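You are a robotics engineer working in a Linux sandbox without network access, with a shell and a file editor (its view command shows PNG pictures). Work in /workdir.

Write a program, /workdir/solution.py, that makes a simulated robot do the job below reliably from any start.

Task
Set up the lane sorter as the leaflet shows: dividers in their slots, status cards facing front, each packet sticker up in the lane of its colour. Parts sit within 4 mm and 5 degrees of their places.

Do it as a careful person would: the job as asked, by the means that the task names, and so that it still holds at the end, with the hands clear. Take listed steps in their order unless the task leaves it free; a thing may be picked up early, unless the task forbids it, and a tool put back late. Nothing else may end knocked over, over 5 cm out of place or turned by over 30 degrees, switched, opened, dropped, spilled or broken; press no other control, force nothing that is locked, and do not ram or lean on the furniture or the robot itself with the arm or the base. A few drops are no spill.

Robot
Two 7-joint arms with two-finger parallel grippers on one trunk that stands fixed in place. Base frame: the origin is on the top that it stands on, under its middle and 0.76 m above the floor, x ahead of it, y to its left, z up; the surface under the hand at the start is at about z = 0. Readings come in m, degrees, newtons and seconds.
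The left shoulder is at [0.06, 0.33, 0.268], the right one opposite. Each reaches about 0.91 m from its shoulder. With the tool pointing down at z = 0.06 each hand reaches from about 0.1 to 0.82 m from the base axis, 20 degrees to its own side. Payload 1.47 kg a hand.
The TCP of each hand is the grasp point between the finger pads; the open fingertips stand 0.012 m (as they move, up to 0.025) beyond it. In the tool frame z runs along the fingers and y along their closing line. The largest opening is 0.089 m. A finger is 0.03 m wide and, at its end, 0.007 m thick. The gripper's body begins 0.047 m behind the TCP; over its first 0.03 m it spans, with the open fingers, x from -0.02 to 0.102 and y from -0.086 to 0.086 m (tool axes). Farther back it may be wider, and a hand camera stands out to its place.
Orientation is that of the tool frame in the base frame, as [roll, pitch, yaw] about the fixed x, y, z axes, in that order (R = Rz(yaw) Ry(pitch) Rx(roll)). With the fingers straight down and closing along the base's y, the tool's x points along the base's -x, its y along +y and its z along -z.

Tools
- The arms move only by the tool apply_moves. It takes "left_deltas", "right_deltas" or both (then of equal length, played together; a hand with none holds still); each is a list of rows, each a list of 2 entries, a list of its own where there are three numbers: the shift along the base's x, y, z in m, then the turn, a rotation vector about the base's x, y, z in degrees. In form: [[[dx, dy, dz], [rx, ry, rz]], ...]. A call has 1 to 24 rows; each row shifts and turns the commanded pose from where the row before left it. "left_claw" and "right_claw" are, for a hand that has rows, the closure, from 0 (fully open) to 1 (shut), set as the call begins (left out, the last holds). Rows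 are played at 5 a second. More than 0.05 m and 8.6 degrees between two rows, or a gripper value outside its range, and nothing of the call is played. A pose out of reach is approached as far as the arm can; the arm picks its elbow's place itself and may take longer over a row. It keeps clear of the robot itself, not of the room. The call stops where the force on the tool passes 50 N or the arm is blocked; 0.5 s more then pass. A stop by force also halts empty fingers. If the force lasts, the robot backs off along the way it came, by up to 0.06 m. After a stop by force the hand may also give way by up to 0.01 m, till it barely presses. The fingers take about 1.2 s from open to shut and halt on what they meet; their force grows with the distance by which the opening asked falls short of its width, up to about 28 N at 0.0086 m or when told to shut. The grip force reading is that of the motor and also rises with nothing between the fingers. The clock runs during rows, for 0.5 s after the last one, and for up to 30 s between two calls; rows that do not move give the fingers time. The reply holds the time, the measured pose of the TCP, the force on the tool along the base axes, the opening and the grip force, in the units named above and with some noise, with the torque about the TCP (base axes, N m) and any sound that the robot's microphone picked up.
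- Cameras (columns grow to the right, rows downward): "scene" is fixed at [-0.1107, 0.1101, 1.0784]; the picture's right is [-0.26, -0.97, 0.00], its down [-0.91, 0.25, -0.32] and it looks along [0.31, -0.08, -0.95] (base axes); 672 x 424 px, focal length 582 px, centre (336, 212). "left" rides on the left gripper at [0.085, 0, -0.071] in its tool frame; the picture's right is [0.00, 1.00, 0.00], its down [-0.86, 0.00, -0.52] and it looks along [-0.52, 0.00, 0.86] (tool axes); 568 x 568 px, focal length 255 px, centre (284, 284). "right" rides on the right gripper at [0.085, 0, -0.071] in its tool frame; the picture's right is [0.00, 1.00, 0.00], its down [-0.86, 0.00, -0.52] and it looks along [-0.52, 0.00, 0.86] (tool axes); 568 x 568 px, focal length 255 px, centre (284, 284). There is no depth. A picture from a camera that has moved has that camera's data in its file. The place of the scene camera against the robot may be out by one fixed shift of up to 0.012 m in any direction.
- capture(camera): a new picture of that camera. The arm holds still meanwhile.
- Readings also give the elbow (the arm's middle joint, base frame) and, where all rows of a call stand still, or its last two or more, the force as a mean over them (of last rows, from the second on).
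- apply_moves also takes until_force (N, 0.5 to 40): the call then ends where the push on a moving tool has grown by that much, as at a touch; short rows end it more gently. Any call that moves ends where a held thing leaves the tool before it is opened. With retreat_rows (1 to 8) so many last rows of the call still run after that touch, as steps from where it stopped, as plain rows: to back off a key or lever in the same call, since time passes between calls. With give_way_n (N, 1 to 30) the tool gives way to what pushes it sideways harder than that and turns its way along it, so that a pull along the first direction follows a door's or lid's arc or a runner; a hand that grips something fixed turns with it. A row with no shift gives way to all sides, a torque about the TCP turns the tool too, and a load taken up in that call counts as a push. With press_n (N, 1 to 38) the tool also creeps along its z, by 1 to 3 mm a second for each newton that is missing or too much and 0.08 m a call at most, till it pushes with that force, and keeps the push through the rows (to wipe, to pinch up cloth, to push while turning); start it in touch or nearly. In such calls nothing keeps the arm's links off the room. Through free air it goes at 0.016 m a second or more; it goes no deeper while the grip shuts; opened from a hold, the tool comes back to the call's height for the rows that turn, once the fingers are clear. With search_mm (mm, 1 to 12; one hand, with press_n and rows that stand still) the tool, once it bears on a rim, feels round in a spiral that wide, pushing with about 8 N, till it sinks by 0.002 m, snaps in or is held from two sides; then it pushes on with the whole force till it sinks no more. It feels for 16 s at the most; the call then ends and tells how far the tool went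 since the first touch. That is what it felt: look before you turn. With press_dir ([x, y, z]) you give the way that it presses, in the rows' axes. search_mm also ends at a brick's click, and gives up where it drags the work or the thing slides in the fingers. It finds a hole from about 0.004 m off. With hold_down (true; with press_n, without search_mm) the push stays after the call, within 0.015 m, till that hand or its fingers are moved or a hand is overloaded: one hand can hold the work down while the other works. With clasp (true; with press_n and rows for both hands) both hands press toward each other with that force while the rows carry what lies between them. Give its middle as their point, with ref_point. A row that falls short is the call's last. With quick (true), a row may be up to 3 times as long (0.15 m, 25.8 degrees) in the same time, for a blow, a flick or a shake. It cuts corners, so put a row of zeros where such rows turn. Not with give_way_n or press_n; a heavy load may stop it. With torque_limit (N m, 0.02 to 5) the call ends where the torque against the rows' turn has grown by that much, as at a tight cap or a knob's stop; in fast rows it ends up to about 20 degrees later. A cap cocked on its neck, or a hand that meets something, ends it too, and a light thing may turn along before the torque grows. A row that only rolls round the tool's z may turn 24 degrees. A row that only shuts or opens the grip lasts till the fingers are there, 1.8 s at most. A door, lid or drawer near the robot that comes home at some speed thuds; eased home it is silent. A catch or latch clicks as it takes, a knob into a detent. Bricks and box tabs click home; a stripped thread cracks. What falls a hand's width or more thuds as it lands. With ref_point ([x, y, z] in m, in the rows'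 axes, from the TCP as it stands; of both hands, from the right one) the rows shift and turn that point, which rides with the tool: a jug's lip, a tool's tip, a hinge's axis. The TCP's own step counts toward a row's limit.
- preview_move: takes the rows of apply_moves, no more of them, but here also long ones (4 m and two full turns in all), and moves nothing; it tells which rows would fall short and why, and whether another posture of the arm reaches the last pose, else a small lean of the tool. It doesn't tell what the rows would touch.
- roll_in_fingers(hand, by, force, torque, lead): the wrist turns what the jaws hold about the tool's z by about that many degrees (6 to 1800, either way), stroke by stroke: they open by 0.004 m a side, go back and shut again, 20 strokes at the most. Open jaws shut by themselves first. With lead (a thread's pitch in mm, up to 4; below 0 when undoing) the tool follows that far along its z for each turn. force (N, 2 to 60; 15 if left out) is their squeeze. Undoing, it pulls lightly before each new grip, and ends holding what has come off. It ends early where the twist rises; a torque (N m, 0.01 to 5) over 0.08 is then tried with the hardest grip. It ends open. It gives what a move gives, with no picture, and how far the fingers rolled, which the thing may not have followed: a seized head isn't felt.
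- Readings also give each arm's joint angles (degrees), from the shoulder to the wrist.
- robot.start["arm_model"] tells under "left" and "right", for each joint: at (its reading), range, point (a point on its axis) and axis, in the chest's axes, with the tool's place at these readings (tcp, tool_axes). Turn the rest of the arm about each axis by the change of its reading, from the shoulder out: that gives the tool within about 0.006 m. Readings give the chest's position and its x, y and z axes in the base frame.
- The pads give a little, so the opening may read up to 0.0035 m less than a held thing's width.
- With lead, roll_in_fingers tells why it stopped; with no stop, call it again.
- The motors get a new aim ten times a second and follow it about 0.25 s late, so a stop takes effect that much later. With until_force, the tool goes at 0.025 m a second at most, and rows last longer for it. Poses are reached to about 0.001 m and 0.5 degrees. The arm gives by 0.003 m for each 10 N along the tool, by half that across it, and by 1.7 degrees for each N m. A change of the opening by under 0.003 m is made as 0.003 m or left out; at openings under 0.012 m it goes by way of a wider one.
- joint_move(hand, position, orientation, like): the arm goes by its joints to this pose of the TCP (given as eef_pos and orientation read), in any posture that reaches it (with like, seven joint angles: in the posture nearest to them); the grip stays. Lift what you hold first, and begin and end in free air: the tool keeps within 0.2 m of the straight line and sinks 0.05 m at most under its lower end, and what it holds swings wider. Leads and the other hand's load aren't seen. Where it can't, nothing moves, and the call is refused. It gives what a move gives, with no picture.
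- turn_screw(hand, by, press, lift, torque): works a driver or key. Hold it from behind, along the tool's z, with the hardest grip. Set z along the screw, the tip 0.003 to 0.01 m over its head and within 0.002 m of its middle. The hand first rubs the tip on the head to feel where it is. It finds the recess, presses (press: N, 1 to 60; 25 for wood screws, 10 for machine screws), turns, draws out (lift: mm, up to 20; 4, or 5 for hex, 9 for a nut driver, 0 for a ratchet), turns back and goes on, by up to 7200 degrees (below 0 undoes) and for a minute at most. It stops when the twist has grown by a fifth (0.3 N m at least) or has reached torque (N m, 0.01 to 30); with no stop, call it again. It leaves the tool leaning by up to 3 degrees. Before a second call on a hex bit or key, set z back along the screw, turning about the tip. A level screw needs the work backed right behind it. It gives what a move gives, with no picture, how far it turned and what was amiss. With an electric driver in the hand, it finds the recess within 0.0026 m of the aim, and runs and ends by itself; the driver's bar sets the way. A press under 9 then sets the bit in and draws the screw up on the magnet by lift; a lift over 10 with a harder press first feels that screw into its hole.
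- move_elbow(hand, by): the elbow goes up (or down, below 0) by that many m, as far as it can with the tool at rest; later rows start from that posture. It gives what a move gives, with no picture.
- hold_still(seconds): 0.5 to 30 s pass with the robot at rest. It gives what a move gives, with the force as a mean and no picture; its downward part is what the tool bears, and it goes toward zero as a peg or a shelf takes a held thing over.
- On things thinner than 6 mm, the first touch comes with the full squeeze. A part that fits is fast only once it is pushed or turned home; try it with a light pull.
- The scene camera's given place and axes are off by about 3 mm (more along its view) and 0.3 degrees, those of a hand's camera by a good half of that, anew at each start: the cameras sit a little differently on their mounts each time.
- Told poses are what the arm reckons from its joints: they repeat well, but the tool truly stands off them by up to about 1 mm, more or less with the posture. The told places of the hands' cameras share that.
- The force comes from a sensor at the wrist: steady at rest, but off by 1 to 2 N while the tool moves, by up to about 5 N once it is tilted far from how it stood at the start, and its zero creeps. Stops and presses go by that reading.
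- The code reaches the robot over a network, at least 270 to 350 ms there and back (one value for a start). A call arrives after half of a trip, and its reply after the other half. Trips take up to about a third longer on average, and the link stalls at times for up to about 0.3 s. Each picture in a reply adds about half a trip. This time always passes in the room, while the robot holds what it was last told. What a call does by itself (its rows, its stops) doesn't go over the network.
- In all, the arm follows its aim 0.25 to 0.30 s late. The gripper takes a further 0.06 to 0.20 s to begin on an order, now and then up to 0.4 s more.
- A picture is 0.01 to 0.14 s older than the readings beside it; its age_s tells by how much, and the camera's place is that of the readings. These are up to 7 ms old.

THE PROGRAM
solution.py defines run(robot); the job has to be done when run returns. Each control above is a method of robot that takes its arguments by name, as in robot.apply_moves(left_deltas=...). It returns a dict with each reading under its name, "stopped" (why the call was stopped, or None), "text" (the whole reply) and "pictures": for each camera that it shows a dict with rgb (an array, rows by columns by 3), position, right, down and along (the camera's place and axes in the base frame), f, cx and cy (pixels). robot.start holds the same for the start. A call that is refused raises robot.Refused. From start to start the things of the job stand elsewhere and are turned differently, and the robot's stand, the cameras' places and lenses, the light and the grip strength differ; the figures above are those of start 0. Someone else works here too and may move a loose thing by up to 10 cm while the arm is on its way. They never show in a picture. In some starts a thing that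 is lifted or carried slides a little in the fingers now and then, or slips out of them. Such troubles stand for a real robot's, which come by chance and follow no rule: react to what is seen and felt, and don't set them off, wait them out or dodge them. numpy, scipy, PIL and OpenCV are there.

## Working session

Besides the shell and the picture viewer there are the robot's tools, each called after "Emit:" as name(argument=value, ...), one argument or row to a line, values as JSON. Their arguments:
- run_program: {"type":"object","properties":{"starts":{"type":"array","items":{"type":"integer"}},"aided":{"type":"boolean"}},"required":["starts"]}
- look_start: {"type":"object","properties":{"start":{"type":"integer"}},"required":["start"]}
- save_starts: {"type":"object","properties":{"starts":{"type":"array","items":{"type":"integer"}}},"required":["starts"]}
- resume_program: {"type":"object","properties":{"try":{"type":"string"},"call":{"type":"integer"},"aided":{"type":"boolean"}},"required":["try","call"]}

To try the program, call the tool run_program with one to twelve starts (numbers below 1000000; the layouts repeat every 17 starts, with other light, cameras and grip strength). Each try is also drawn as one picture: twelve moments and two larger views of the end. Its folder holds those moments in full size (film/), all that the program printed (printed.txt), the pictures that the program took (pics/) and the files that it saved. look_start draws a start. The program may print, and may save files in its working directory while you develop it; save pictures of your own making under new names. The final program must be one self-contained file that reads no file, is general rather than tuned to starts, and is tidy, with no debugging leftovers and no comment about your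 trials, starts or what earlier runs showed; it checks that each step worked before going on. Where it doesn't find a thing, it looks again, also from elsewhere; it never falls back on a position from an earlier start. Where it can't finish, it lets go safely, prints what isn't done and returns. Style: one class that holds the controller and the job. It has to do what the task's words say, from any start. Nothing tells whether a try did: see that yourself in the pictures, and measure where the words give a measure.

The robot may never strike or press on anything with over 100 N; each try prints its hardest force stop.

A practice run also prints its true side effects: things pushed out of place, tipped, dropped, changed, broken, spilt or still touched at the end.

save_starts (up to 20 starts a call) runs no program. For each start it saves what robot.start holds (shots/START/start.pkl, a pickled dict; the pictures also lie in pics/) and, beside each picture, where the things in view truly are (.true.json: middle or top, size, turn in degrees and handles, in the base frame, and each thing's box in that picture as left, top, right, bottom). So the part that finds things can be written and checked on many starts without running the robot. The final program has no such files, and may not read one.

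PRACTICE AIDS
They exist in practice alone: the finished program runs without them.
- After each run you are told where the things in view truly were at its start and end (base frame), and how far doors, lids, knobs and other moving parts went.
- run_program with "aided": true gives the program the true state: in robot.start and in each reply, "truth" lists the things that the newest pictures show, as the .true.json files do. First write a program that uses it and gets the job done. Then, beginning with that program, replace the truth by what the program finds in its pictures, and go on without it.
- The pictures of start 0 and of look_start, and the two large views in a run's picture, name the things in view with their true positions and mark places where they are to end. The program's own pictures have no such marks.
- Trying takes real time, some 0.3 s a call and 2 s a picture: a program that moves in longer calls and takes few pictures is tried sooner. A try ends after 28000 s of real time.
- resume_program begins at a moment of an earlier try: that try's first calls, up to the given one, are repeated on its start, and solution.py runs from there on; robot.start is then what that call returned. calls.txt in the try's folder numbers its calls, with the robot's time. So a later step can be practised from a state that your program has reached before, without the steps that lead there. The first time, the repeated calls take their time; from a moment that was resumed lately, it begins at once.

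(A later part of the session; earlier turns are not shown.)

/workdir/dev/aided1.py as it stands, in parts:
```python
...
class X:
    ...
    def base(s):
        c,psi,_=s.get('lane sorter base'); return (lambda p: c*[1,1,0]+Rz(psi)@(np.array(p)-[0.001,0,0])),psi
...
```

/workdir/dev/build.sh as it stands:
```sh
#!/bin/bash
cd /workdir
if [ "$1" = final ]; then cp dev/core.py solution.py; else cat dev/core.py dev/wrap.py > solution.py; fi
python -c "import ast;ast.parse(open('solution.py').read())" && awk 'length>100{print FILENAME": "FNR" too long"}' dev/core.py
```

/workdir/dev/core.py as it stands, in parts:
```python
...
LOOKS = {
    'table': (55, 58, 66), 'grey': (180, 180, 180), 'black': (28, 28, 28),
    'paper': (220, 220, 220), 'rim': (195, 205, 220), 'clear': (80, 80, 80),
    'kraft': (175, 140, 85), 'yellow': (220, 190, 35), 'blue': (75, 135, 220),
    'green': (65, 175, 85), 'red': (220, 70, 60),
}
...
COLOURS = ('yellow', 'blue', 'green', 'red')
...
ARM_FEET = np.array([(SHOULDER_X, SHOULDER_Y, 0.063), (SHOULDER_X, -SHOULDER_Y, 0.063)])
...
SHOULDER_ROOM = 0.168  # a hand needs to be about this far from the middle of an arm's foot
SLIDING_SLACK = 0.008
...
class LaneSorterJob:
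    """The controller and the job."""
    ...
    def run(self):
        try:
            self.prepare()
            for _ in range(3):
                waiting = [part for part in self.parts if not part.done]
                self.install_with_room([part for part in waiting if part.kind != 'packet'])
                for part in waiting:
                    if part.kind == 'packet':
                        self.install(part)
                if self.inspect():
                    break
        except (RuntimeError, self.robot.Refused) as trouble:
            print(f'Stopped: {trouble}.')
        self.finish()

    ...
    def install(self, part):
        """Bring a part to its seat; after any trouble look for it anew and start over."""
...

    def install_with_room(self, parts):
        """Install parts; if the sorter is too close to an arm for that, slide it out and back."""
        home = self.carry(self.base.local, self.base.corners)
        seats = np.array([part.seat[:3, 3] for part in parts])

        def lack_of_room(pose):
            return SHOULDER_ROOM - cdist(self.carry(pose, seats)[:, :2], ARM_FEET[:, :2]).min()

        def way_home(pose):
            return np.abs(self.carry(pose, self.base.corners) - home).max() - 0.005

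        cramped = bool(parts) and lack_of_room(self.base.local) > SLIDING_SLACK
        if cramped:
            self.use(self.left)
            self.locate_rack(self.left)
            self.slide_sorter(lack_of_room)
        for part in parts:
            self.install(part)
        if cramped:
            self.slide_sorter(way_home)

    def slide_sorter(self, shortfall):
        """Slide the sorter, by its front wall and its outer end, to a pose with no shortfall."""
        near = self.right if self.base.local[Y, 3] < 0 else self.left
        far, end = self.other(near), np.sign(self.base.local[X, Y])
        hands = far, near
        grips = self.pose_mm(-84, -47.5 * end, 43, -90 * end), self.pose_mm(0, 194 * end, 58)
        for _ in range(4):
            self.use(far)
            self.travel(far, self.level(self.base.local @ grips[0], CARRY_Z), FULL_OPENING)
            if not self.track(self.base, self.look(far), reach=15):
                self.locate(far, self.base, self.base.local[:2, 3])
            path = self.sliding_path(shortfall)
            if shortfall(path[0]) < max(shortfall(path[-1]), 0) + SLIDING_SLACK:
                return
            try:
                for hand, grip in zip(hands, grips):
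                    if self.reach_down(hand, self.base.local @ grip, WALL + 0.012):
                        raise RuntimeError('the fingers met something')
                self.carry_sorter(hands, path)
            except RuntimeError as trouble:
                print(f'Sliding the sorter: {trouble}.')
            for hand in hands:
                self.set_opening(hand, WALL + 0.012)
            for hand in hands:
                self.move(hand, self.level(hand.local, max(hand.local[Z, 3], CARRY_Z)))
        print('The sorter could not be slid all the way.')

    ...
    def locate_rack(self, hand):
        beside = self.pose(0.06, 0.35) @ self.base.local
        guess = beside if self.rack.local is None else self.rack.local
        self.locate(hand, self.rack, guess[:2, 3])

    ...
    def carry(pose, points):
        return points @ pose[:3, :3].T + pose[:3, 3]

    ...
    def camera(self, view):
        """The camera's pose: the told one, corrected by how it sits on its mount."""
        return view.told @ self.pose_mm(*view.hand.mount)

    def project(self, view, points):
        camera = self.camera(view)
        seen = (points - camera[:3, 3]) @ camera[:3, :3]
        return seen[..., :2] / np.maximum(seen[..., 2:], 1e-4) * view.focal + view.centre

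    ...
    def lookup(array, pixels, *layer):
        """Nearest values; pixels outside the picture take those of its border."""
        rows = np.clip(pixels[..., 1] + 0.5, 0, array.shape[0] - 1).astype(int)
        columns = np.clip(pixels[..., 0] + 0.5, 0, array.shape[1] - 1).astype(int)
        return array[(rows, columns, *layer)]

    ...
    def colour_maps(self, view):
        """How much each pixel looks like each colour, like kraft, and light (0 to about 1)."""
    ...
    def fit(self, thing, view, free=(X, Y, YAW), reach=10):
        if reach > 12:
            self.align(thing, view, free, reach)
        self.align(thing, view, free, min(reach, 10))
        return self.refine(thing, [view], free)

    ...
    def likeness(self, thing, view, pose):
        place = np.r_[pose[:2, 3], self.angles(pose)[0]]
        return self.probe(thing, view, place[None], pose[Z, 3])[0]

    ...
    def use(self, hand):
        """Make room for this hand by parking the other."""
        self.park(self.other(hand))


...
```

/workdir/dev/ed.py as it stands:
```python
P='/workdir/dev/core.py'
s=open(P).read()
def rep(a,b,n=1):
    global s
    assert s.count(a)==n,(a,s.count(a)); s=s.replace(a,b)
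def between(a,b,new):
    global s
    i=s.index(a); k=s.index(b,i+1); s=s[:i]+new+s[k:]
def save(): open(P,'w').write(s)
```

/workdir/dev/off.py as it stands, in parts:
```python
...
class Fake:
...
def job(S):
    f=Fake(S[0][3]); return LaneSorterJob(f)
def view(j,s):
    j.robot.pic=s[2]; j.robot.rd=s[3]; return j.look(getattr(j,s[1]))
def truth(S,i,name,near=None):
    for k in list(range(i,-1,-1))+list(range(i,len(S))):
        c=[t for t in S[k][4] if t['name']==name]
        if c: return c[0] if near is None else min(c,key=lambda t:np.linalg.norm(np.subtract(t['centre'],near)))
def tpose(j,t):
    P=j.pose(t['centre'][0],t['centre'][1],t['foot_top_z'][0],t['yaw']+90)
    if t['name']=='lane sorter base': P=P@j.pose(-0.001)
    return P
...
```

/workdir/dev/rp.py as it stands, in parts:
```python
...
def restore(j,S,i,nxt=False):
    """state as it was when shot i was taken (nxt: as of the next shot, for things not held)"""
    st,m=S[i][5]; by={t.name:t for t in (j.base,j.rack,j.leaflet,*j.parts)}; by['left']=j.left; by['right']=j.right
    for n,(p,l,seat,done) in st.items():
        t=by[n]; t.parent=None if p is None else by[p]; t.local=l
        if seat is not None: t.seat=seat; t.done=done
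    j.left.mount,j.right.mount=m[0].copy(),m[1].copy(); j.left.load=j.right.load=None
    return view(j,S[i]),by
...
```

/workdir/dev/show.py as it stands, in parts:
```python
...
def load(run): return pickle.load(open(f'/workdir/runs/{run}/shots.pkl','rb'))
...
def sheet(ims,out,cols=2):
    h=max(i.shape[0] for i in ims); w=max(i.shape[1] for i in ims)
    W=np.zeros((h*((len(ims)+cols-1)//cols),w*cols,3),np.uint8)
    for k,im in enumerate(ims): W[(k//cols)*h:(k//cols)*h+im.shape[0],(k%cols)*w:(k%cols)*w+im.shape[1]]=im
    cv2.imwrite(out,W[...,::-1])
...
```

```bash
cd /workdir/dev; cp core.py core_v9.py; python - <<'E'
import ed; from ed import *
between("    def install_with_room","    def slide_sorter",'''    def make_room(self):
        seats = np.array([part.seat[:3, 3] for part in self.parts])

        def lack_of_room(pose):
            return SHOULDER_ROOM - cdist(self.carry(pose, seats)[:, :2], ARM_FEET[:, :2]).min()

        if lack_of_room(self.base.local) > SLIDING_SLACK:
            self.use(self.left)
            self.locate_rack(self.left)
            self.slide_sorter(lack_of_room)

''')
rep("""                waiting = [part for part in self.parts if not part.done]
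                self.install_with_room([part for part in waiting if part.kind != 'packet'])
                for part in waiting:
                    if part.kind == 'packet':
                        self.install(part)
""","""                self.make_room()
                for part in self.parts:
                    if not part.done:
                        self.install(part)
""")
save()
E
./build.sh
```

```text
(no output)
```

Emit:
run_program(
  starts=[27,61],
  aided=true,
)

```text
start 27: the program ran to its end; ended at 785 s after 595 calls; force stops 0; side effects: none; picture: runs/053_start27/film.png
truly, at the start (base frame, m): lane sorter base middle [0.157, -0.162, 0.053], turned -176.0 degrees; short lane divider middle [0.355, 0.205, 0.042], turned -92.0 degrees; short lane divider middle [0.354, 0.16, 0.042], turned -92.0 degrees; short lane divider middle [0.353, 0.115, 0.042], turned -92.0 degrees; yellow status card middle [0.326, 0.043, 0.039], turned -92.0 degrees; blue status card middle [0.426, 0.04, 0.039], turned -92.0 degrees; green status card middle [0.276, 0.044, 0.039], turned -92.0 degrees; red status card middle [0.376, 0.041, 0.039], turned -92.0 degrees; yellow-stickered packet middle [0.426, -0.627, 0.024], turned -96.0 degrees; blue-stickered packet middle [0.279, -0.526, 0.02], turned -96.0 degrees; red-stickered packet middle [0.435, -0.541, 0.027], turned -96.0 degrees; lane sorter leaflet middle [0.535, -0.235, 0.133], turned -90.0 degrees; packing slip middle [0.898, -0.345, 0.117], its own corners [[0.841, -0.315, 0.114], [0.841, -0.375, 0.114], [0.955, -0.375, 0.117], [0.955, -0.315, 0.117]], 100% lying open; crumpled green bag middle [0.74, -0.534, 0.03], turned -104.0 degrees; rolled grey bag middle [0.838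, -0.225, 0.005], turned -79.0 degrees; battered carton middle [0.993, -0.173, 0.218], turned -49.0 degrees
truly, at the end (base frame, m): lane sorter base middle [0.226, -0.146, 0.053], turned 135.0 degrees; short lane divider middle [0.294, -0.213, 0.047], turned 135.0 degrees; short lane divider middle [0.226, -0.146, 0.047], turned 135.0 degrees; short lane divider middle [0.16, -0.078, 0.047], turned 135.0 degrees; yellow status card middle [0.268, -0.307, 0.105], turned 135.0 degrees; blue status card middle [0.2, -0.24, 0.105], turned 135.0 degrees; green status card middle [0.133, -0.173, 0.105], turned 135.0 degrees; red status card middle [0.065, -0.106, 0.105], turned 135.0 degrees; yellow-stickered packet middle [0.429, -0.626, 0.024], turned -96.0 degrees; blue-stickered packet middle [0.28, -0.526, 0.02], turned -96.0 degrees; green-stickered packet middle [0.272, -0.611, 0.022], turned -96.0 degrees; red-stickered packet middle [0.415, -0.564, 0.027], turned -95.0 degrees; tall carton middle [0.317, 0.545, 0.143], turned -97.0 degrees; left end divider middle [0.445, 0.294, 0.045], turned -91.0 degrees; packet tray middle [0.354, -0.576, 0.007], turned -96.0 degrees; status card middle [0.388, -0.785, 0.033], turned -90.0 degrees
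Lanes from left to right: yellow, blue, green, red
The blue card: it does not stand ready for the left hand.
The blue card did not come to rest in its seat; lifting it again.
The green card: it does not stand ready for the left hand.
The red packet: it does not stand ready for the right hand.
The red packet: the fingers met something.
The red packet: the fingers met something.
The red packet: the fingers met something.
The red packet: the fingers met something.
The red packet: the fingers met something.
The red packet: the fingers met something.
The red packet: the fingers met something.
The red packet: the fingers met something.
The red packet: the fingers met something.
The red packet: the fingers met something.
The red packet: the fingers met something.
Stopped: the red packet will not go to its seat.
Not done: red packet, yellow packet, green packet, blue packet

start 61: the program ran to its end; ended at 806 s after 560 calls; force stops 0; side effects: none; picture: runs/053_start61/film.png
truly, at the start (base frame, m): lane sorter base middle [0.157, -0.162, 0.053], turned -176.0 degrees; short lane divider middle [0.355, 0.205, 0.042], turned -92.0 degrees; short lane divider middle [0.354, 0.16, 0.042], turned -92.0 degrees; short lane divider middle [0.353, 0.115, 0.042], turned -92.0 degrees; yellow status card middle [0.326, 0.043, 0.039], turned -92.0 degrees; blue status card middle [0.426, 0.04, 0.039], turned -92.0 degrees; green status card middle [0.276, 0.044, 0.039], turned -92.0 degrees; red status card middle [0.376, 0.041, 0.039], turned -92.0 degrees; yellow-stickered packet middle [0.426, -0.627, 0.024], turned -96.0 degrees; blue-stickered packet middle [0.279, -0.526, 0.02], turned -96.0 degrees; green-stickered packet middle [0.271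, -0.611, 0.022], turned -96.0 degrees; red-stickered packet middle [0.435, -0.541, 0.027], turned -96.0 degrees; lane sorter leaflet middle [0.535, -0.235, 0.133], turned -90.0 degrees; divider rack middle [0.352, 0.11, 0.014], turned -92.0 degrees; status card middle [0.602, 0.179, 0.033], turned -91.0 degrees; pending sign stand middle [0.663, 0.178, 0.026], turned -91.0 degrees
truly, at the end (base frame, m): lane sorter base middle [0.222, -0.145, 0.053], turned 137.0 degrees; short lane divider middle [0.293, -0.208, 0.047], turned 137.0 degrees; short lane divider middle [0.223, -0.144, 0.047], turned 137.0 degrees; short lane divider middle [0.154, -0.079, 0.047], turned 137.0 degrees; yellow status card middle [0.27, -0.304, 0.105], turned 137.0 degrees; blue status card middle [0.2, -0.239, 0.105], turned 137.0 degrees; green status card middle [0.13, -0.174, 0.105], turned 137.0 degrees; red status card middle [0.061, -0.11, 0.105], turned 137.0 degrees; yellow-stickered packet middle [0.328, -0.24, 0.034], turned 138.0 degrees; blue-stickered packet middle [0.259, -0.175, 0.03], turned 138.0 degrees; green-stickered packet middle [0.189, -0.111, 0.032], turned 137.0 degrees; red-stickered packet middle [0.12, -0.046, 0.037], turned 137.0 degrees; big yellow-taped carton middle [0.552, 0.547, 0.387], turned -102.0 degrees; tall carton middle [0.317, 0.545, 0.143], turned -97.0 degrees; left end divider middle [0.445, 0.294, 0.045], turned -91.0 degrees; packet tray middle [0.353, -0.576, 0.007], turned -96.0 degrees
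Lanes from left to right: yellow, blue, green, red
The green card: it does not stand ready for the left hand.
The red packet: it slipped out of the fingers.
The lane sorter is set up.
```

```bash
cd /workdir; sed -n '/> install red packet/,$p' runs/053_start27/log.txt | grep -v -e '  search' | cut -c1-200 | sed 's/  */ /g' | awk '/fit #/{if($0~/red packet (0\.[5-9]|1\.0)/ || $0~/yellow packet (0\.[5-9]|1\.0)/)print;next}1' | head -64
```

```text
[383 518s] > install red packet
[385 520s] go l [260. -64. 220. -45. 0. 0.] off [ 0.6 0.4 -0.6] gap 20.0 F [-0.1 0.1 -0.3] q [ 43 -5 19 124 2 61 -163] ez 0.56 [ 6 30] 
[387 528s] go l [300. 305. 400. 170. 0. 0.] off [ 0.3 -1.1 1.7] gap 20.0 F [-0.2 0.3 -0.2] q [-14 -44 11 124 8 100 -15] ez 0.51 [-9 28] 
[387 528s] > seek right red packet
[389 533s] go r [ 306. -475. 340. -20. 0. 0.] off [0.2 0.5 0.6] gap 20.0 F [0.1 0.2 0.2] q [ 55 -70 -40 127 -41 111 -138] ez 0.41 [ -5 -56] 
[391 534s] > search red packet 
[391 534s] fit #56 red packet 0.82 d [-1. -0.4 0. -1.8 0. 0. ] err [0.1 0. 0.1] 0.2
[391 534s] < search True
[391 534s] > pick right red packet
[395 538s] go r [ 435. -541. 220. -6. 0. 0.] off [-0.6 0.6 0. ] gap 88.7 F [-0.1 0.5 0.4] q [ 72 -71 -68 120 -63 99 -156] ez 0.38 [ 2 -60] 
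[397 539s] fit #57 red packet 0.90 d [-0.1 -0.4 -0.1 0.2 0. 0. ] err [ 0. -0.3 -0. ] 0.4
[397 539s] > search yellow packet 
[397 539s] fit #57 yellow packet 0.90 d [-9.7 -7.1 0. 16.5 0. 0. ] err [0.7 0.3 0.1] 0.5
[397 539s] < search False
[397 539s] > search blue packet 
[397 539s] < search False
[397 539s] > search green packet 
[397 539s] < search False
[399 544s] go r [ 435. -541. 220. -6. 0. 0.] off [-0.6 -0.2 -0.4] gap 71.6 F [0.1 0.3 0.3] q [ 72 -71 -68 120 -63 98 -156] ez 0.38 [ 2 -60] 
[400 546s] go r [ 435. -541. 89. -6. 0. 0.] off [ 0.5 -0.6 -0.3] gap 71.6 F [0.1 0. 0.1] q [ 71 -79 -84 129 -77 88 -154] ez 0.33 [ 1 -61] 
[402 547s] > put_back left
[402 547s] > put_back right
[402 547s] > seek right red packet
[404 550s] go r [ 435. -542. 220. -5. 0. -0.] off [-0.1 0.5 -0.1] gap 71.6 F [0.2 0.5 0.1] q [ 73 -72 -68 120 -63 99 -156] ez 0.38 [ 2 -60] 
[405 551s] go r [ 420. -541. 340. -20. 0. 0.] off [0.3 0.3 0.4] gap 71.6 F [0.3 0. 0.2] q [ 72 -61 -58 106 -51 108 -146] ez 0.43 [ 2 -57] 
[407 553s] > search red packet 
[407 553s] fit #59 red packet 0.99 d [-0. -0.7 0. 0.7 0. 0. ] err [1. 0.2 0. ] -0.3
[407 553s] fit #59 red packet 0.50 d [-22.1 0.2 0. -20.6 0. 0. ] err [-320.2 -69.4 0. ] -149.6
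[407 553s] < search True
[407 553s] > pick right red packet
[412 566s] go r [ 415. -564. 220. -365. 0. 0.] off [0.7 0.4 1. ] gap 88.7 F [0.4 0.4 0.1] q [ 12 -10 -43 126 -8 62 159] ez 0.56 [ 5 -36] 
[414 567s] fit #60 red packet 0.94 d [-0.3 0.5 0.1 -0. 0. 0. ] err [0.7 0.8 0.2] -0.4
[414 567s] > search yellow packet 
[414 567s] fit #60 yellow packet 0.93 d [16. -5.2 0. 2.5 0. 0. ] err [0.4 1. 0. ] 0.5
[414 567s] < search False
[414 567s] > search blue packet 
[414 567s] < search True
[414 567s] > search green packet 
[414 567s] < search True
[416 570s] go r [ 415. -563. 220. -365. 0. 0.] off [ 0.2 0.3 -0.2] gap 71.6 F [0. 0.1 0.4] q [ 12 -11 -43 127 -8 62 159] ez 0.56 [ 5 -36] 
[417 573s] go r [ 415. -563. 89. -365. 0. 0.] off [ 0.2 -0.1 -0. ] gap 71.6 F [0.2 0.2 0.1] q [ 10 6 -44 137 7 38 147] ez 0.55 [ 13 -35] 
[419 574s] fit #61 red packet 0.86 d [ 0.2 -0.2 -0.8 0.1 0. 0. ] err [ 1. 0.6 -0.6] -0.2
[420 577s] go r [ 415. -564. 48. -365. 0. 0.] off [-0.3 -1. 13.5] gap 71.6 F [0.5 0.4 0.8] q [ 12 12 -44 138 14 35 141] ez 0.55 [ 16 -34] stopped in row 8 (right hand): the force on t
[420 577s] ! pick the fingers met something
[420 577s] > put_back left
[420 577s] > put_back right
[420 577s] > seek right red packet
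[422 579s] go r [ 415. -564. 220. -365. 0. -0.] off [ 0.1 0.9 -0.2] gap 71.6 F [0.3 0. 0.1] q [ 14 -11 -45 127 -9 62 159] ez 0.56 [ 4 -37] 
[423 581s] go r [ 415. -564. 340. -380. 0. 0.] off [-0. -0. 1.] gap 71.6 F [0.3 0.4 0.3] q [ 11 -14 -39 110 -9 81 174] ez 0.56 [ 3 -36] 
[425 582s] > search red packet 
[425 582s] fit #62 red packet 1.00 d [1.7 0.1 0. 0.6 0. 0. ] err [0.8 0.6 0. ] -0.4
[425 582s] < search True
[425 582s] > pick right red packet
[429 586s] go r [ 415. -564. 220. -365. 0. 0.] off [-0.6 0.2 -0.9] gap 88.7 F [0.4 0.2 0.3] q [ 13 -11 -44 127 -9 61 160] ez 0.56 [ 4 -37] 
[431 588s] fit #63 red packet 0.92 d [-0.1 0.3 0.1 0. 0. 0. ] err [0.7 0.9 0.1] -0.4
[431 588s] > search yellow packet 
[431 588s] fit #63 yellow packet 0.95 d [16.9 -4.6 0. 4.3 0. 0. ] err [0.1 1. 0. ] 0.3
[431 588s] < search False
[433 590s] go r [ 415. -563. 220. -365. 0. 0.] off [ 0.5 -0.9 0.5] gap 71.6 F [-0.2 0.2 0.3] q [ 14 -11 -45 126 -8 62 158] ez 0.56 [ 5 -36] 
[434 593s] go r [ 415. -563. 89. -365. 0. 0.] off [-0.1 0.6 -0.4] gap 71.6 F [0.1 0.4 0.2] q [ 12 6 -45 137 7 38 147] ez 0.55 [ 13 -35] 
[436 594s] fit #64 red packet 0.80 d [ 0.5 -0. -0.5 0.1 0. 0. ] err [ 1.2 0.8 -0.4] -0.2
[437 597s] go r [ 415. -563. 49. -365. 0. 0.] off [ 0.2 0.2 13.3] gap 71.6 F [-0.3 0.8 0.8] q [ 13 12 -46 138 15 35 141] ez 0.55 [ 16 -34] stopped in row 8 (right hand): the force o
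[437 597s] ! pick the fingers met something
[437 597s] > put_back left
```

```bash
cd /workdir; cat > /tmp/r.py <<'E'
import sys; sys.path.insert(0,'/workdir/dev')
from rp import *
S=load('053_start27'); j=job(S); ims=[]
for i in (56,57,59,60):
    v,by=restore(j,S,i)
    for c in COLOURS:
        p=j.packets[c]; P=tpose(j,truth(S,i,c+'-stickered packet')); pr=p.probes; o=[]
        for k in pr: p.probes=[(k[0],1,k[2])]; o.append(j.likeness(p,v,P))
        p.probes=pr; px=j.project(v,j.carry(P,p.mark)); print(i,c,np.round(o,2),round(j.likeness(p,v,P),2),np.median(j.lookup(v.image,px).reshape(-1,3),0))
    if i in (59,60):
        ims.append(v.image.astype(np.uint8)[:480]); m=np.nan_to_num(j.colour_maps(v)['yellow']); ims.append(np.dstack([m*255]*3).astype(np.uint8)[:480])
sheet(ims,'view/a.png',2)
E
python /tmp/r.py
```

```text
56 yellow [0.13 0.46] 0.21 [229.76 237.96 145.93]
56 blue [0.79 0.6 ] 0.71 [126.95 194.7  240.09]
56 green [0.94 0.66] 0.82 [107.15 218.45 138.46]
56 red [0.79 0.59] 0.7 [229.25 145.13 140.11]
57 yellow [0.05 0.64] 0.14 [200.39 208.18 143.71]
57 blue [0.05 0.69] 0.14 [143.42 128.45  90.11]
57 green [0.05 0.71] 0.14 [ 78.36 152.22  89.51]
57 red [0.67 0.58] 0.63 [201.55 140.42 136.76]
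59 yellow [0.05 0.62] 0.14 [226.23 235.15 151.41]
59 blue [0.86 0.62] 0.76 [ 85.85 155.33 225.25]
59 green [0.96 0.7 ] 0.84 [ 80.76 181.11 108.5 ]
59 red [0.81 0.64] 0.74 [225.73 137.98 132.56]
60 yellow [0.05 0.63] 0.14 [239.57 248.79 179.79]
60 blue [0.56 0.68] 0.6 [103.79 178.23 244.9 ]
60 green [0.58 0.72] 0.63 [ 81.86 178.13 110.29]
60 red [0.69 0.63] 0.67 [239.38 165.74 161.01]
```

View /workdir/view/a.png

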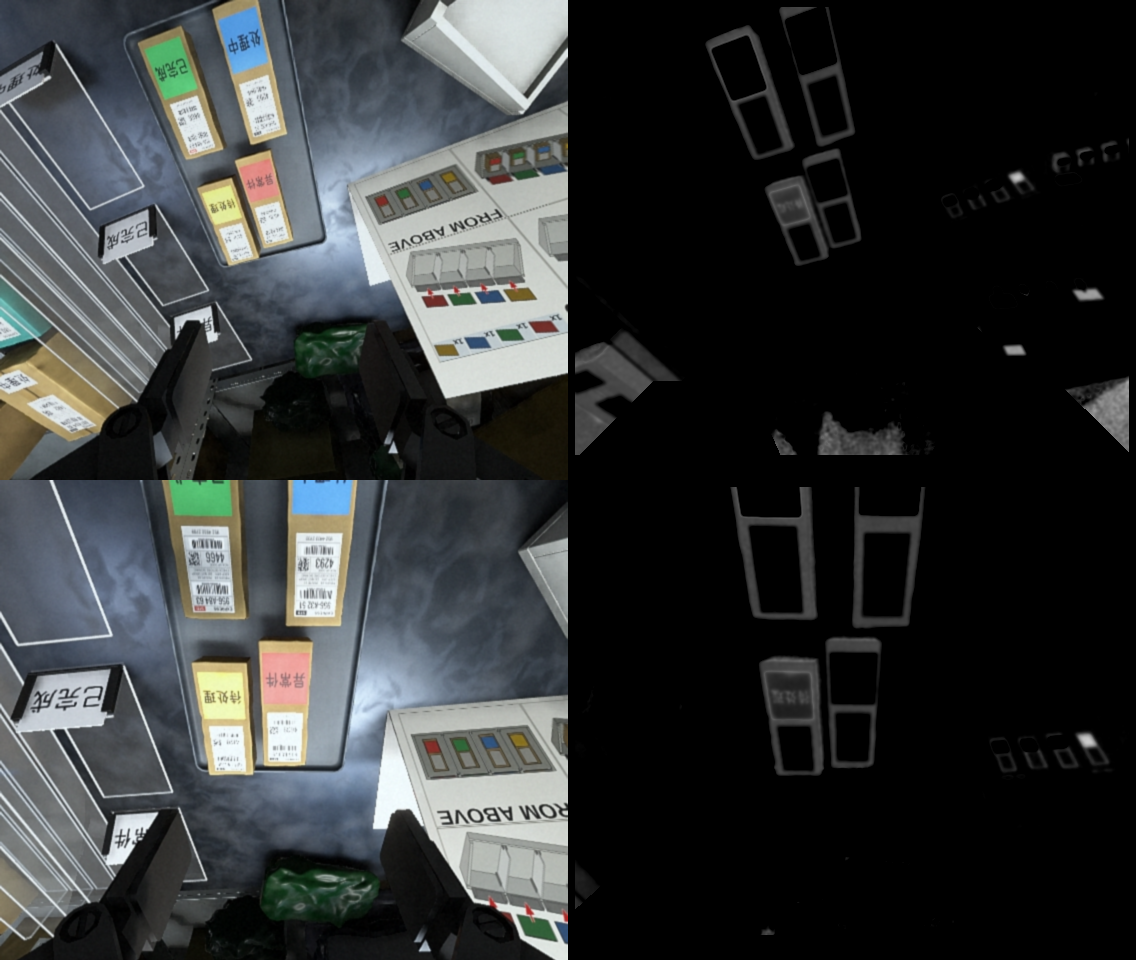

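```bash
cd /workdir; ls -la runs/*/shots.pkl | awk '{print $5/1e6, $9}' | sed 's/runs.//; s/.shots.pkl//' | tr '\n' ';'; cat > /tmp/g.py <<'E'
import sys,glob; sys.path.insert(0,'/workdir/dev')
from rp import *
out=[]
for f in sorted(glob.glob('/workdir/runs/0[45]*/shots.pkl')+glob.glob('/workdir/runs/027*/shots.pkl')):
    run=f.split('/')[-2]; S=load(run)
    if not S: continue
    j=job(S)
    for i in range(len(S)):
        T=[t for t in S[i][4] or [] if 'stickered' in t['name'] and 'yaw' in t and t['centre'][2]<0.04]
        if not T: continue
        if S[i][1]=='left' and i%3: continue
        v,by=restore(j,S,i); j.left.mount,j.right.mount=S[-1][5][1]; im=cv2.GaussianBlur(v.image,(0,0),1.0)
        for t in T:
            c=t['name'].split('-')[0]; p=j.packets[c]; P=tpose(j,t)
            if abs(t['size'][2]-p.height)>0.002: continue
            px=[j.project(v,j.carry(P,k[2])) for k in p.probes]
            if not all(j.lookup(v.free,q).all() for q in px): continue
            d=np.linalg.norm(j.camera(v)[:3,3]-P[:3,3])
            if d>0.48: continue
            out.append((run,i,c,t['centre'][2]-p.height/2<0.008,d,np.array([j.lookup(im,q) for q in px])))
    del S
pickle.dump(out,open('/tmp/st.pkl','wb')); print(len(out))
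E
python /tmp/g.py
```

```text
15.4178 003_start0;15.5246 006_start0;11.5564 007_start3;2.68917 008_start13;16.5286 013_start43;5e-06 047_start112;10.6946 048_start44;20.4169 050_start44;61.2539 051_start44;86.5372 052_start112;134.184 052_start27;83.6204 052_start44;89.4566 053_start27;87.5086 053_start61;326
```

```bash
cd /workdir; for r in runs/*/; do n=$(ls $r/pics 2>/dev/null | grep -c right.png); [ $n -gt 10 ] && echo -n "$(basename $r):$n "; done; echo; cat runs/044_start100/pics/$(ls runs/044_start100/pics | grep right.json | sed -n 9p); ls shots/0 shots/0/pics 2>/dev/null; df -h /workdir | tail -1
```

```text
029_start62:78 030_start62:144 032_start62:66 033_start62:112 034_start63:117 035_start63:81 036_start64:77 042_start11:16 042_start14:17 043_start11:19 043_start12:11 043_start14:18 044_start100:32 044_start101:32 044_start102:32 044_start103:32 044_start104:32 044_start105:32 044_start106:32 044_start107:32 044_start108:32 044_start109:32 044_start110:32 044_start111:32 052_start112:44 052_start27:75 052_start44:33 053_start27:55 053_start61:47 
{"position": [0.3126, -0.2453, 0.1601], "right": [0.0907, 0.9958, 0.0019], "down": [0.8537, -0.0787, 0.5148], "along": [0.5128, -0.045, -0.8573], "f": 254.9, "cx": 284.0, "cy": 284.0, "age_s": 0.033}shots/0:
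pics
start.pkl

shots/0/pics:
000_left.json
000_left.png
000_left.true.json
000_right.json
000_right.png
000_right.true.json
000_scene.json
000_scene.png
000_scene.true.json
/dev/vda        252G  4.1G   78G   5% /
```

```bash
cd /workdir; cat > dev/picview.py <<'E'
import sys,glob,json; sys.path.insert(0,'/workdir/dev')
from rp import *
from PIL import Image
RD=load('048_start44')[0][3]
def newjob(): return LaneSorterJob(Fake(RD))
def picview(j,png,gap=0.089):
    side='left' if 'left' in png.split('/')[-1] else 'right'
    pic=json.load(open(png[:-4]+'.json')); pic['rgb']=np.array(Image.open(png).convert('RGB'))
    A=np.array([pic['right'],pic['down'],pic['along']]).T; B=np.array([[0,1,0],[-.857,0,-.515],[-.515,0,.857]]).T
    R=Rotation.from_matrix(A@B.T); rd=dict(RD); rd[side+'_orientation']=R.as_euler('xyz',degrees=True); rd[side+'_eef_pos']=np.array(pic['position'])-R.apply([.085,0,-.071]); rd[side+'_finger_gap']=gap
    return view(j,['',side,pic,rd])
def layout_truth(n):
    T={}
    for d in glob.glob('/workdir/shots/*'):
        if int(d.split('/')[-1])%17==n%17:
            for f in glob.glob(d+'/pics/*.true.json'):
                L=json.load(open(f))
                for t in (L if isinstance(L,list) else L['things']): T[t['name']]=t
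    return T
E
cat > /tmp/g2.py <<'E'
import sys; sys.path.insert(0,'/workdir/dev')
from picview import *
out=pickle.load(open('/tmp/st.pkl','rb')); j=newjob()
for d in sorted(glob.glob('runs/0*_start*')+glob.glob('shots/*')):
    if d.startswith(('runs/05','runs/049','runs/046')): continue
    n=int(d.split('start')[-1].split('/')[-1]); T=layout_truth(n)
    for png in sorted(glob.glob(d+'/pics/*right.png'))[:34]:
        v=picview(j,png); im=cv2.GaussianBlur(v.image,(0,0),1.0)
        for c in COLOURS:
            for q in j.packets.values(): q.local=None
            if c+'-stickered packet' not in T: continue
            p=j.packets[c]; p.local=P=tpose(j,T[c+'-stickered packet'])
            dist=np.linalg.norm(j.camera(v)[:3,3]-P[:3,3])
            if dist>0.5 or not all(j.lookup(v.free,j.project(v,j.carry(P,k[2]))).all() for k in p.probes): continue
            if j.fit(p,v,reach=6)<0.6: continue
            out.append((d,png,c,True,dist,np.array([j.lookup(im,j.project(v,j.carry(p.local,k[2]))) for k in p.probes])))
pickle.dump(out,open('/tmp/st2.pkl','wb')); print(len(out))
import colorsys
def hs(x): m=np.median(x,0); h,s,v=colorsys.rgb_to_hsv(*m); return round(h*360),round(s*100),round(v)
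by={}
for o in out:
    if o[2]=='yellow': by.setdefault(o[0],[]).append((hs(o[5][0][:,0]),hs(o[5][0][:,1])))
for k,l in by.items(): l.sort(key=lambda a:a[0][1]); print(k,len(l),l[0],l[-1])
E
python /tmp/g2.py
```

```text
882
052_start112 12 ((60, 39, 254), (38, 35, 149)) ((47, 74, 192), (39, 25, 112))
052_start27 36 ((72, 20, 239), (44, 40, 149)) ((49, 80, 122), (58, 28, 90))
052_start44 12 ((52, 53, 253), (35, 29, 159)) ((46, 84, 173), (29, 21, 119))
053_start27 23 ((68, 28, 229), (43, 23, 150)) ((65, 39, 224), (42, 29, 140))
053_start61 15 ((58, 38, 248), (39, 31, 176)) ((49, 76, 239), (40, 34, 150))
runs/029_start62 3 ((52, 54, 247), (34, 33, 152)) ((52, 59, 244), (29, 36, 142))
runs/030_start62 12 ((43, 75, 190), (34, 40, 90)) ((44, 82, 166), (30, 43, 83))
runs/032_start62 9 ((43, 75, 189), (34, 41, 91)) ((44, 83, 170), (35, 51, 87))
runs/033_start62 9 ((43, 76, 190), (32, 40, 90)) ((44, 83, 170), (35, 51, 85))
runs/034_start63 5 ((45, 74, 231), (36, 43, 120)) ((46, 79, 223), (39, 48, 123))
runs/035_start63 8 ((44, 72, 229), (37, 34, 117)) ((44, 79, 123), (43, 39, 80))
runs/036_start64 8 ((45, 70, 231), (37, 35, 122)) ((47, 87, 128), (2, 6, 83))
runs/043_start12 1 ((46, 77, 219), (38, 45, 118)) ((46, 77, 219), (38, 45, 118))
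runs/044_start100 5 ((47, 69, 245), (36, 34, 135)) ((47, 80, 194), (28, 20, 112))
runs/044_start101 4 ((45, 69, 239), (35, 33, 123)) ((44, 83, 155), (40, 31, 103))
runs/044_start102 3 ((58, 44, 235), (38, 36, 170)) ((58, 46, 245), (36, 39, 178))
runs/044_start103 4 ((49, 68, 179), (42, 25, 90)) ((48, 80, 135), (52, 16, 78))
runs/044_start104 5 ((47, 65, 218), (39, 26, 111)) ((49, 80, 204), (40, 40, 111))
runs/044_start105 5 ((60, 50, 254), (42, 27, 161)) ((55, 62, 254), (42, 41, 152))
runs/044_start106 5 ((47, 65, 232), (40, 32, 121)) ((47, 78, 222), (39, 45, 119))
runs/044_start107 5 ((60, 38, 254), (39, 22, 174)) ((49, 84, 133), (38, 27, 107))
runs/044_start108 5 ((38, 49, 103), (64, 10, 78)) ((48, 72, 217), (33, 35, 117))
runs/044_start109 4 ((57, 49, 224), (51, 15, 128)) ((53, 69, 160), (281, 2, 101))
runs/044_start110 5 ((44, 61, 135), (25, 12, 80)) ((48, 74, 196), (36, 35, 106))
runs/044_start111 4 ((45, 67, 180), (36, 34, 87)) ((46, 74, 167), (33, 29, 81))
runs/048_start44 1 ((56, 52, 254), (37, 34, 150)) ((56, 52, 254), (37, 34, 150))
shots/12 1 ((46, 77, 219), (38, 45, 118)) ((46, 77, 219), (38, 45, 118))
shots/2 1 ((51, 72, 249), (37, 31, 136)) ((51, 72, 249), (37, 31, 136))
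shots/44 1 ((56, 52, 254), (37, 34, 150)) ((56, 52, 254), (37, 34, 150))
shots/5 1 ((48, 79, 240), (40, 43, 129)) ((48, 79, 240), (40, 43, 129))
```

```bash
cd /workdir; cat > /tmp/g3.py <<'E'
import sys; sys.path.insert(0,'/workdir/dev')
from core import *; import pickle
np.set_printoptions(precision=2,suppress=True,linewidth=200)
O=pickle.load(open('/tmp/st2.pkl','rb')); A=np.array([o[5] for o in O]); C=np.array([o[2] for o in O]); ch=LaneSorterJob.chroma
def m(rgb,w,floor,k=1.5):
    c=ch(rgb); w=ch(np.array(w,float)); s=np.linalg.norm(w); al=c@w/s; n=np.linalg.norm(c,axis=-1); ac=np.sqrt(np.maximum(n**2-al**2,0))
    return np.clip((al-k*ac)/(s if floor is None else np.maximum(n,floor) if floor>0 else n-floor),0,1)
def sc(M): return np.tanh(3*(M[...,0]-M[...,1])).mean(-1)
for c in COLOURS:
    for w in ([LOOKS[c]]+[(220,215,35),(215,225,35)]*(c=='yellow')):
        for fl in (None,0.15,0.1,0.07,-0.05,-0.1):
            S=sc(m(A,w,fl)); pos=np.sort(S[C==c,0]); neg=np.sort(S[C!=c,0]); lab=np.sort(S[:,1])
            print(c,w,fl,'pos',pos[[0,2,6,15,len(pos)//2]],'neg',neg[[-1,-4,-20]],'label',lab[[-1,-4,-20]])
E
python /tmp/g3.py
```

```text
yellow (220, 190, 35) None pos [-0.55 -0.53 -0.45 -0.11  0.89] neg [-0.16 -0.17 -0.21] label [-0.09 -0.26 -0.29]
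yellow (220, 190, 35) 0.15 pos [-0.84 -0.81 -0.72 -0.22  0.84] neg [-0.23 -0.24 -0.33] label [-0.12 -0.4  -0.46]
yellow (220, 190, 35) 0.1 pos [-0.91 -0.89 -0.77 -0.24  0.75] neg [-0.24 -0.26 -0.39] label [-0.12 -0.47 -0.51]
yellow (220, 190, 35) 0.07 pos [-0.83 -0.8  -0.62 -0.16  0.71] neg [-0.24 -0.26 -0.41] label [-0.12 -0.45 -0.52]
yellow (220, 190, 35) -0.05 pos [-0.7  -0.68 -0.57 -0.13  0.74] neg [-0.22 -0.25 -0.38] label [-0.12 -0.35 -0.46]
yellow (220, 190, 35) -0.1 pos [-0.63 -0.6  -0.5  -0.11  0.74] neg [-0.2  -0.22 -0.31] label [-0.11 -0.32 -0.41]
yellow (220, 215, 35) None pos [-0.27 -0.24 -0.12  0.19  0.83] neg [-0.11 -0.12 -0.15] label [-0.06 -0.12 -0.19]
yellow (220, 215, 35) 0.15 pos [-0.49 -0.43 -0.22  0.31  0.85] neg [-0.19 -0.21 -0.25] label [-0.11 -0.23 -0.35]
yellow (220, 215, 35) 0.1 pos [-0.51 -0.43 -0.08  0.44  0.79] neg [-0.22 -0.24 -0.31] label [-0.12 -0.31 -0.44]
yellow (220, 215, 35) 0.07 pos [-0.12 -0.01  0.37  0.63  0.77] neg [-0.23 -0.24 -0.32] label [-0.12 -0.34 -0.49]
yellow (220, 215, 35) -0.05 pos [-0.11 -0.06  0.13  0.45  0.76] neg [-0.19 -0.21 -0.27] label [-0.1  -0.23 -0.34]
yellow (220, 215, 35) -0.1 pos [-0.18 -0.14  0.02  0.34  0.72] neg [-0.15 -0.18 -0.21] label [-0.09 -0.18 -0.28]
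yellow (215, 225, 35) None pos [-0.08 -0.06  0.07  0.34  0.78] neg [-0.07 -0.07 -0.1 ] label [-0.04 -0.04 -0.12]
yellow (215, 225, 35) 0.15 pos [-0.16 -0.11  0.14  0.57  0.84] neg [-0.13 -0.14 -0.18] label [-0.07 -0.1  -0.23]
yellow (215, 225, 35) 0.1 pos [-0.06  0.05  0.4   0.67  0.81] neg [-0.15 -0.17 -0.23] label [-0.11 -0.12 -0.3 ]
yellow (215, 225, 35) 0.07 pos [0.41 0.52 0.62 0.65 0.8 ] neg [-0.16 -0.17 -0.23] label [-0.11 -0.13 -0.33]
yellow (215, 225, 35) -0.05 pos [0.28 0.34 0.49 0.65 0.75] neg [-0.12 -0.12 -0.18] label [-0.08 -0.09 -0.23]
yellow (215, 225, 35) -0.1 pos [0.11 0.16 0.3  0.55 0.69] neg [-0.09 -0.1  -0.14] label [-0.06 -0.07 -0.18]
blue (75, 135, 220) None pos [0.36 0.49 0.58 0.68 0.98] neg [0. 0. 0.] label [0.42 0.31 0.25]
blue (75, 135, 220) 0.15 pos [0.38 0.58 0.66 0.84 0.99] neg [0. 0. 0.] label [0.59 0.45 0.37]
blue (75, 135, 220) 0.1 pos [0.38 0.59 0.76 0.84 0.99] neg [0. 0. 0.] label [0.77 0.62 0.52]
blue (75, 135, 220) 0.07 pos [0.25 0.42 0.62 0.76 0.98] neg [0. 0. 0.] label [0.9  0.77 0.66]
blue (75, 135, 220) -0.05 pos [0.38 0.47 0.6  0.71 0.95] neg [0. 0. 0.] label [0.82 0.75 0.65]
blue (75, 135, 220) -0.1 pos [0.36 0.52 0.55 0.65 0.93] neg [0. 0. 0.] label [0.63 0.52 0.43]
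green (65, 175, 85) None pos [0.73 0.75 0.81 0.85 0.96] neg [0. 0. 0.] label [0.12 0.01 0.  ]
green (65, 175, 85) 0.15 pos [0.89 0.9  0.93 0.96 0.99] neg [0. 0. 0.] label [0.17 0.02 0.01]
green (65, 175, 85) 0.1 pos [0.92 0.92 0.96 0.97 0.99] neg [0. 0. 0.] label [0.13 0.04 0.01]
green (65, 175, 85) 0.07 pos [0.92 0.92 0.96 0.98 0.99] neg [0. 0. 0.] label [0.13 0.05 0.02]
green (65, 175, 85) -0.05 pos [0.83 0.86 0.9  0.93 0.97] neg [0. 0. 0.] label [0.12 0.07 0.02]
green (65, 175, 85) -0.1 pos [0.76 0.78 0.83 0.85 0.93] neg [0. 0. 0.] label [0.11 0.03 0.01]
red (220, 70, 60) None pos [0.67 0.69 0.69 0.74 0.97] neg [0. 0. 0.] label [0.13 0.12 0.1 ]
red (220, 70, 60) 0.15 pos [0.95 0.96 0.96 0.97 0.99] neg [0.01 0.   0.  ] label [0.26 0.24 0.22]
red (220, 70, 60) 0.1 pos [0.97 0.98 0.99 0.99 0.99] neg [0.01 0.   0.  ] label [0.37 0.36 0.32]
red (220, 70, 60) 0.07 pos [0.97 0.98 0.99 0.99 0.99] neg [0.02 0.   0.  ] label [0.51 0.5  0.45]
red (220, 70, 60) -0.05 pos [0.93 0.95 0.96 0.96 0.98] neg [0.02 0.   0.  ] label [0.53 0.52 0.48]
red (220, 70, 60) -0.1 pos [0.89 0.9  0.9  0.9  0.97] neg [0.01 0.   0.  ] label [0.34 0.33 0.29]
```

```bash
cd /workdir; cat >> /tmp/g3.py <<'E'
print('----')
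H=cv2.cvtColor(A.reshape(-1,1,3).astype(np.float32),cv2.COLOR_RGB2HSV).reshape(A.shape); c='yellow'
for lo,hi in ((30,55),(30,65),(35,55),(35,60),(25,60),(35,65)):
  for s0,s1 in ((0,0.2),(0.08,0.2),(0.1,0.25),(0.05,0.15)):
    M=np.interp(H[...,0],(lo,hi,80,100),(0,1,1,0))*np.interp(H[...,1],(s0,s1),(0,1))
    S=sc(M); pos=np.sort(S[C==c,0]); neg=np.sort(S[C!=c,0]); lab=np.sort(S[:,1])
    print(lo,hi,s0,s1,'pos',pos[[0,2,6,15,len(pos)//2]],'neg',neg[[-1,-4,-20]],'label',lab[[-1,-4,-20]])
E
python /tmp/g3.py | sed -n '/----/,$p'
```

```text
----
30 55 0 0.2 pos [0.68 0.7  0.72 0.74 0.87] neg [-0.13 -0.17 -0.23] label [-0.09 -0.11 -0.33]
30 55 0.08 0.2 pos [0.68 0.71 0.72 0.75 0.87] neg [-0.13 -0.17 -0.22] label [-0.09 -0.11 -0.34]
30 55 0.1 0.25 pos [0.35 0.5  0.72 0.74 0.88] neg [-0.13 -0.16 -0.22] label [-0.09 -0.11 -0.32]
30 55 0.05 0.15 pos [0.68 0.69 0.71 0.74 0.87] neg [-0.13 -0.17 -0.22] label [-0.09 -0.11 -0.33]
30 65 0 0.2 pos [0.54 0.56 0.58 0.6  0.77] neg [-0.1  -0.13 -0.18] label [-0.06 -0.09 -0.24]
30 65 0.08 0.2 pos [0.54 0.56 0.58 0.6  0.77] neg [-0.1  -0.13 -0.17] label [-0.06 -0.1  -0.25]
30 65 0.1 0.25 pos [0.55 0.58 0.59 0.62 0.77] neg [-0.1  -0.13 -0.17] label [-0.06 -0.1  -0.24]
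30 65 0.05 0.15 pos [0.53 0.54 0.57 0.59 0.76] neg [-0.1  -0.13 -0.18] label [-0.06 -0.1  -0.25]
35 55 0 0.2 pos [0.77 0.78 0.8  0.82 0.91] neg [ 0.    0.   -0.01] label [0.03 0.02 0.  ]
35 55 0.08 0.2 pos [0.78 0.79 0.8  0.82 0.91] neg [ 0.    0.   -0.01] label [0. 0. 0.]
35 55 0.1 0.25 pos [0.58 0.7  0.8  0.82 0.91] neg [ 0.    0.   -0.01] label [0. 0. 0.]
35 55 0.05 0.15 pos [0.77 0.78 0.8  0.82 0.91] neg [ 0.    0.   -0.01] label [0. 0. 0.]
35 60 0 0.2 pos [0.68 0.69 0.71 0.73 0.85] neg [ 0.  0. -0.] label [0.02 0.01 0.  ]
35 60 0.08 0.2 pos [0.68 0.7  0.71 0.74 0.85] neg [ 0.  0. -0.] label [0. 0. 0.]
35 60 0.1 0.25 pos [0.69 0.71 0.72 0.74 0.85] neg [ 0.  0. -0.] label [0. 0. 0.]
35 60 0.05 0.15 pos [0.67 0.68 0.71 0.73 0.85] neg [ 0.  0. -0.] label [0. 0. 0.]
25 60 0 0.2 pos [0.54 0.56 0.58 0.6  0.78] neg [-0.22 -0.24 -0.31] label [-0.11 -0.31 -0.46]
25 60 0.08 0.2 pos [0.54 0.56 0.58 0.61 0.79] neg [-0.21 -0.22 -0.28] label [-0.11 -0.34 -0.45]
25 60 0.1 0.25 pos [0.37 0.52 0.58 0.61 0.79] neg [-0.2  -0.22 -0.26] label [-0.11 -0.31 -0.42]
25 60 0.05 0.15 pos [0.53 0.55 0.57 0.6  0.78] neg [-0.22 -0.23 -0.3 ] label [-0.11 -0.31 -0.46]
35 65 0 0.2 pos [0.6  0.61 0.63 0.65 0.78] neg [ 0.  0. -0.] label [0.02 0.01 0.  ]
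35 65 0.08 0.2 pos [0.6  0.62 0.64 0.66 0.78] neg [ 0.  0. -0.] label [0. 0. 0.]
35 65 0.1 0.25 pos [0.61 0.64 0.64 0.66 0.79] neg [ 0.  0. -0.] label [0. 0. 0.]
35 65 0.05 0.15 pos [0.6  0.61 0.63 0.65 0.78] neg [ 0.  0. -0.] label [0. 0. 0.]
```

```bash
cd /workdir; grep -c '> seek .* sorter base' runs/*/log.txt | grep -v ':[01]$'; cat >> /tmp/g3.py <<'E'
print('====')
for lo,hi in ((35,55),(38,55),(40,55),(42,56),(45,58)):
  for s0,s1 in ((15,40),(20,45)):
    M=np.maximum(m(A,LOOKS[c],None),np.interp(H[...,0],(lo,hi,80,100),(0,1,1,0))*np.interp(A[...,1]-A[...,2],(s0,s1),(0,1)))
    S=sc(M); pos=np.sort(S[C==c,0]); neg=np.sort(S[C!=c,0]); lab=np.sort(S[:,1])
    print(lo,hi,s0,s1,'pos',pos[[0,2,6,15,len(pos)//2]],'neg',neg[[-1,-4,-20]],'label',lab[[-1,-4,-20]])
E
python /tmp/g3.py | sed -n '/====/,$p'
```

```text
runs/042_start14/log.txt:2
runs/051_start44/log.txt:7
runs/053_start61/log.txt:2
====
35 55 15 40 pos [0.81 0.83 0.86 0.89 0.93] neg [-0.16 -0.17 -0.22] label [-0.1  -0.26 -0.31]
35 55 20 45 pos [0.81 0.83 0.86 0.89 0.93] neg [-0.16 -0.17 -0.21] label [-0.09 -0.26 -0.3 ]
38 55 15 40 pos [0.75 0.77 0.86 0.88 0.94] neg [-0.16 -0.17 -0.22] label [-0.08 -0.24 -0.3 ]
38 55 20 45 pos [0.75 0.77 0.86 0.88 0.93] neg [-0.16 -0.17 -0.21] label [-0.08 -0.25 -0.29]
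40 55 15 40 pos [0.7  0.72 0.86 0.88 0.94] neg [-0.16 -0.17 -0.21] label [-0.07 -0.23 -0.29]
40 55 20 45 pos [0.7  0.71 0.86 0.88 0.93] neg [-0.16 -0.17 -0.21] label [-0.07 -0.24 -0.29]
42 56 15 40 pos [0.67 0.68 0.86 0.88 0.93] neg [-0.16 -0.17 -0.21] label [-0.07 -0.23 -0.29]
42 56 20 45 pos [0.67 0.68 0.85 0.88 0.93] neg [-0.16 -0.17 -0.21] label [-0.07 -0.23 -0.29]
45 58 15 40 pos [0.67 0.68 0.72 0.86 0.92] neg [-0.16 -0.17 -0.21] label [-0.07 -0.22 -0.29]
45 58 20 45 pos [0.67 0.68 0.72 0.86 0.92] neg [-0.16 -0.17 -0.21] label [-0.07 -0.23 -0.29]
```

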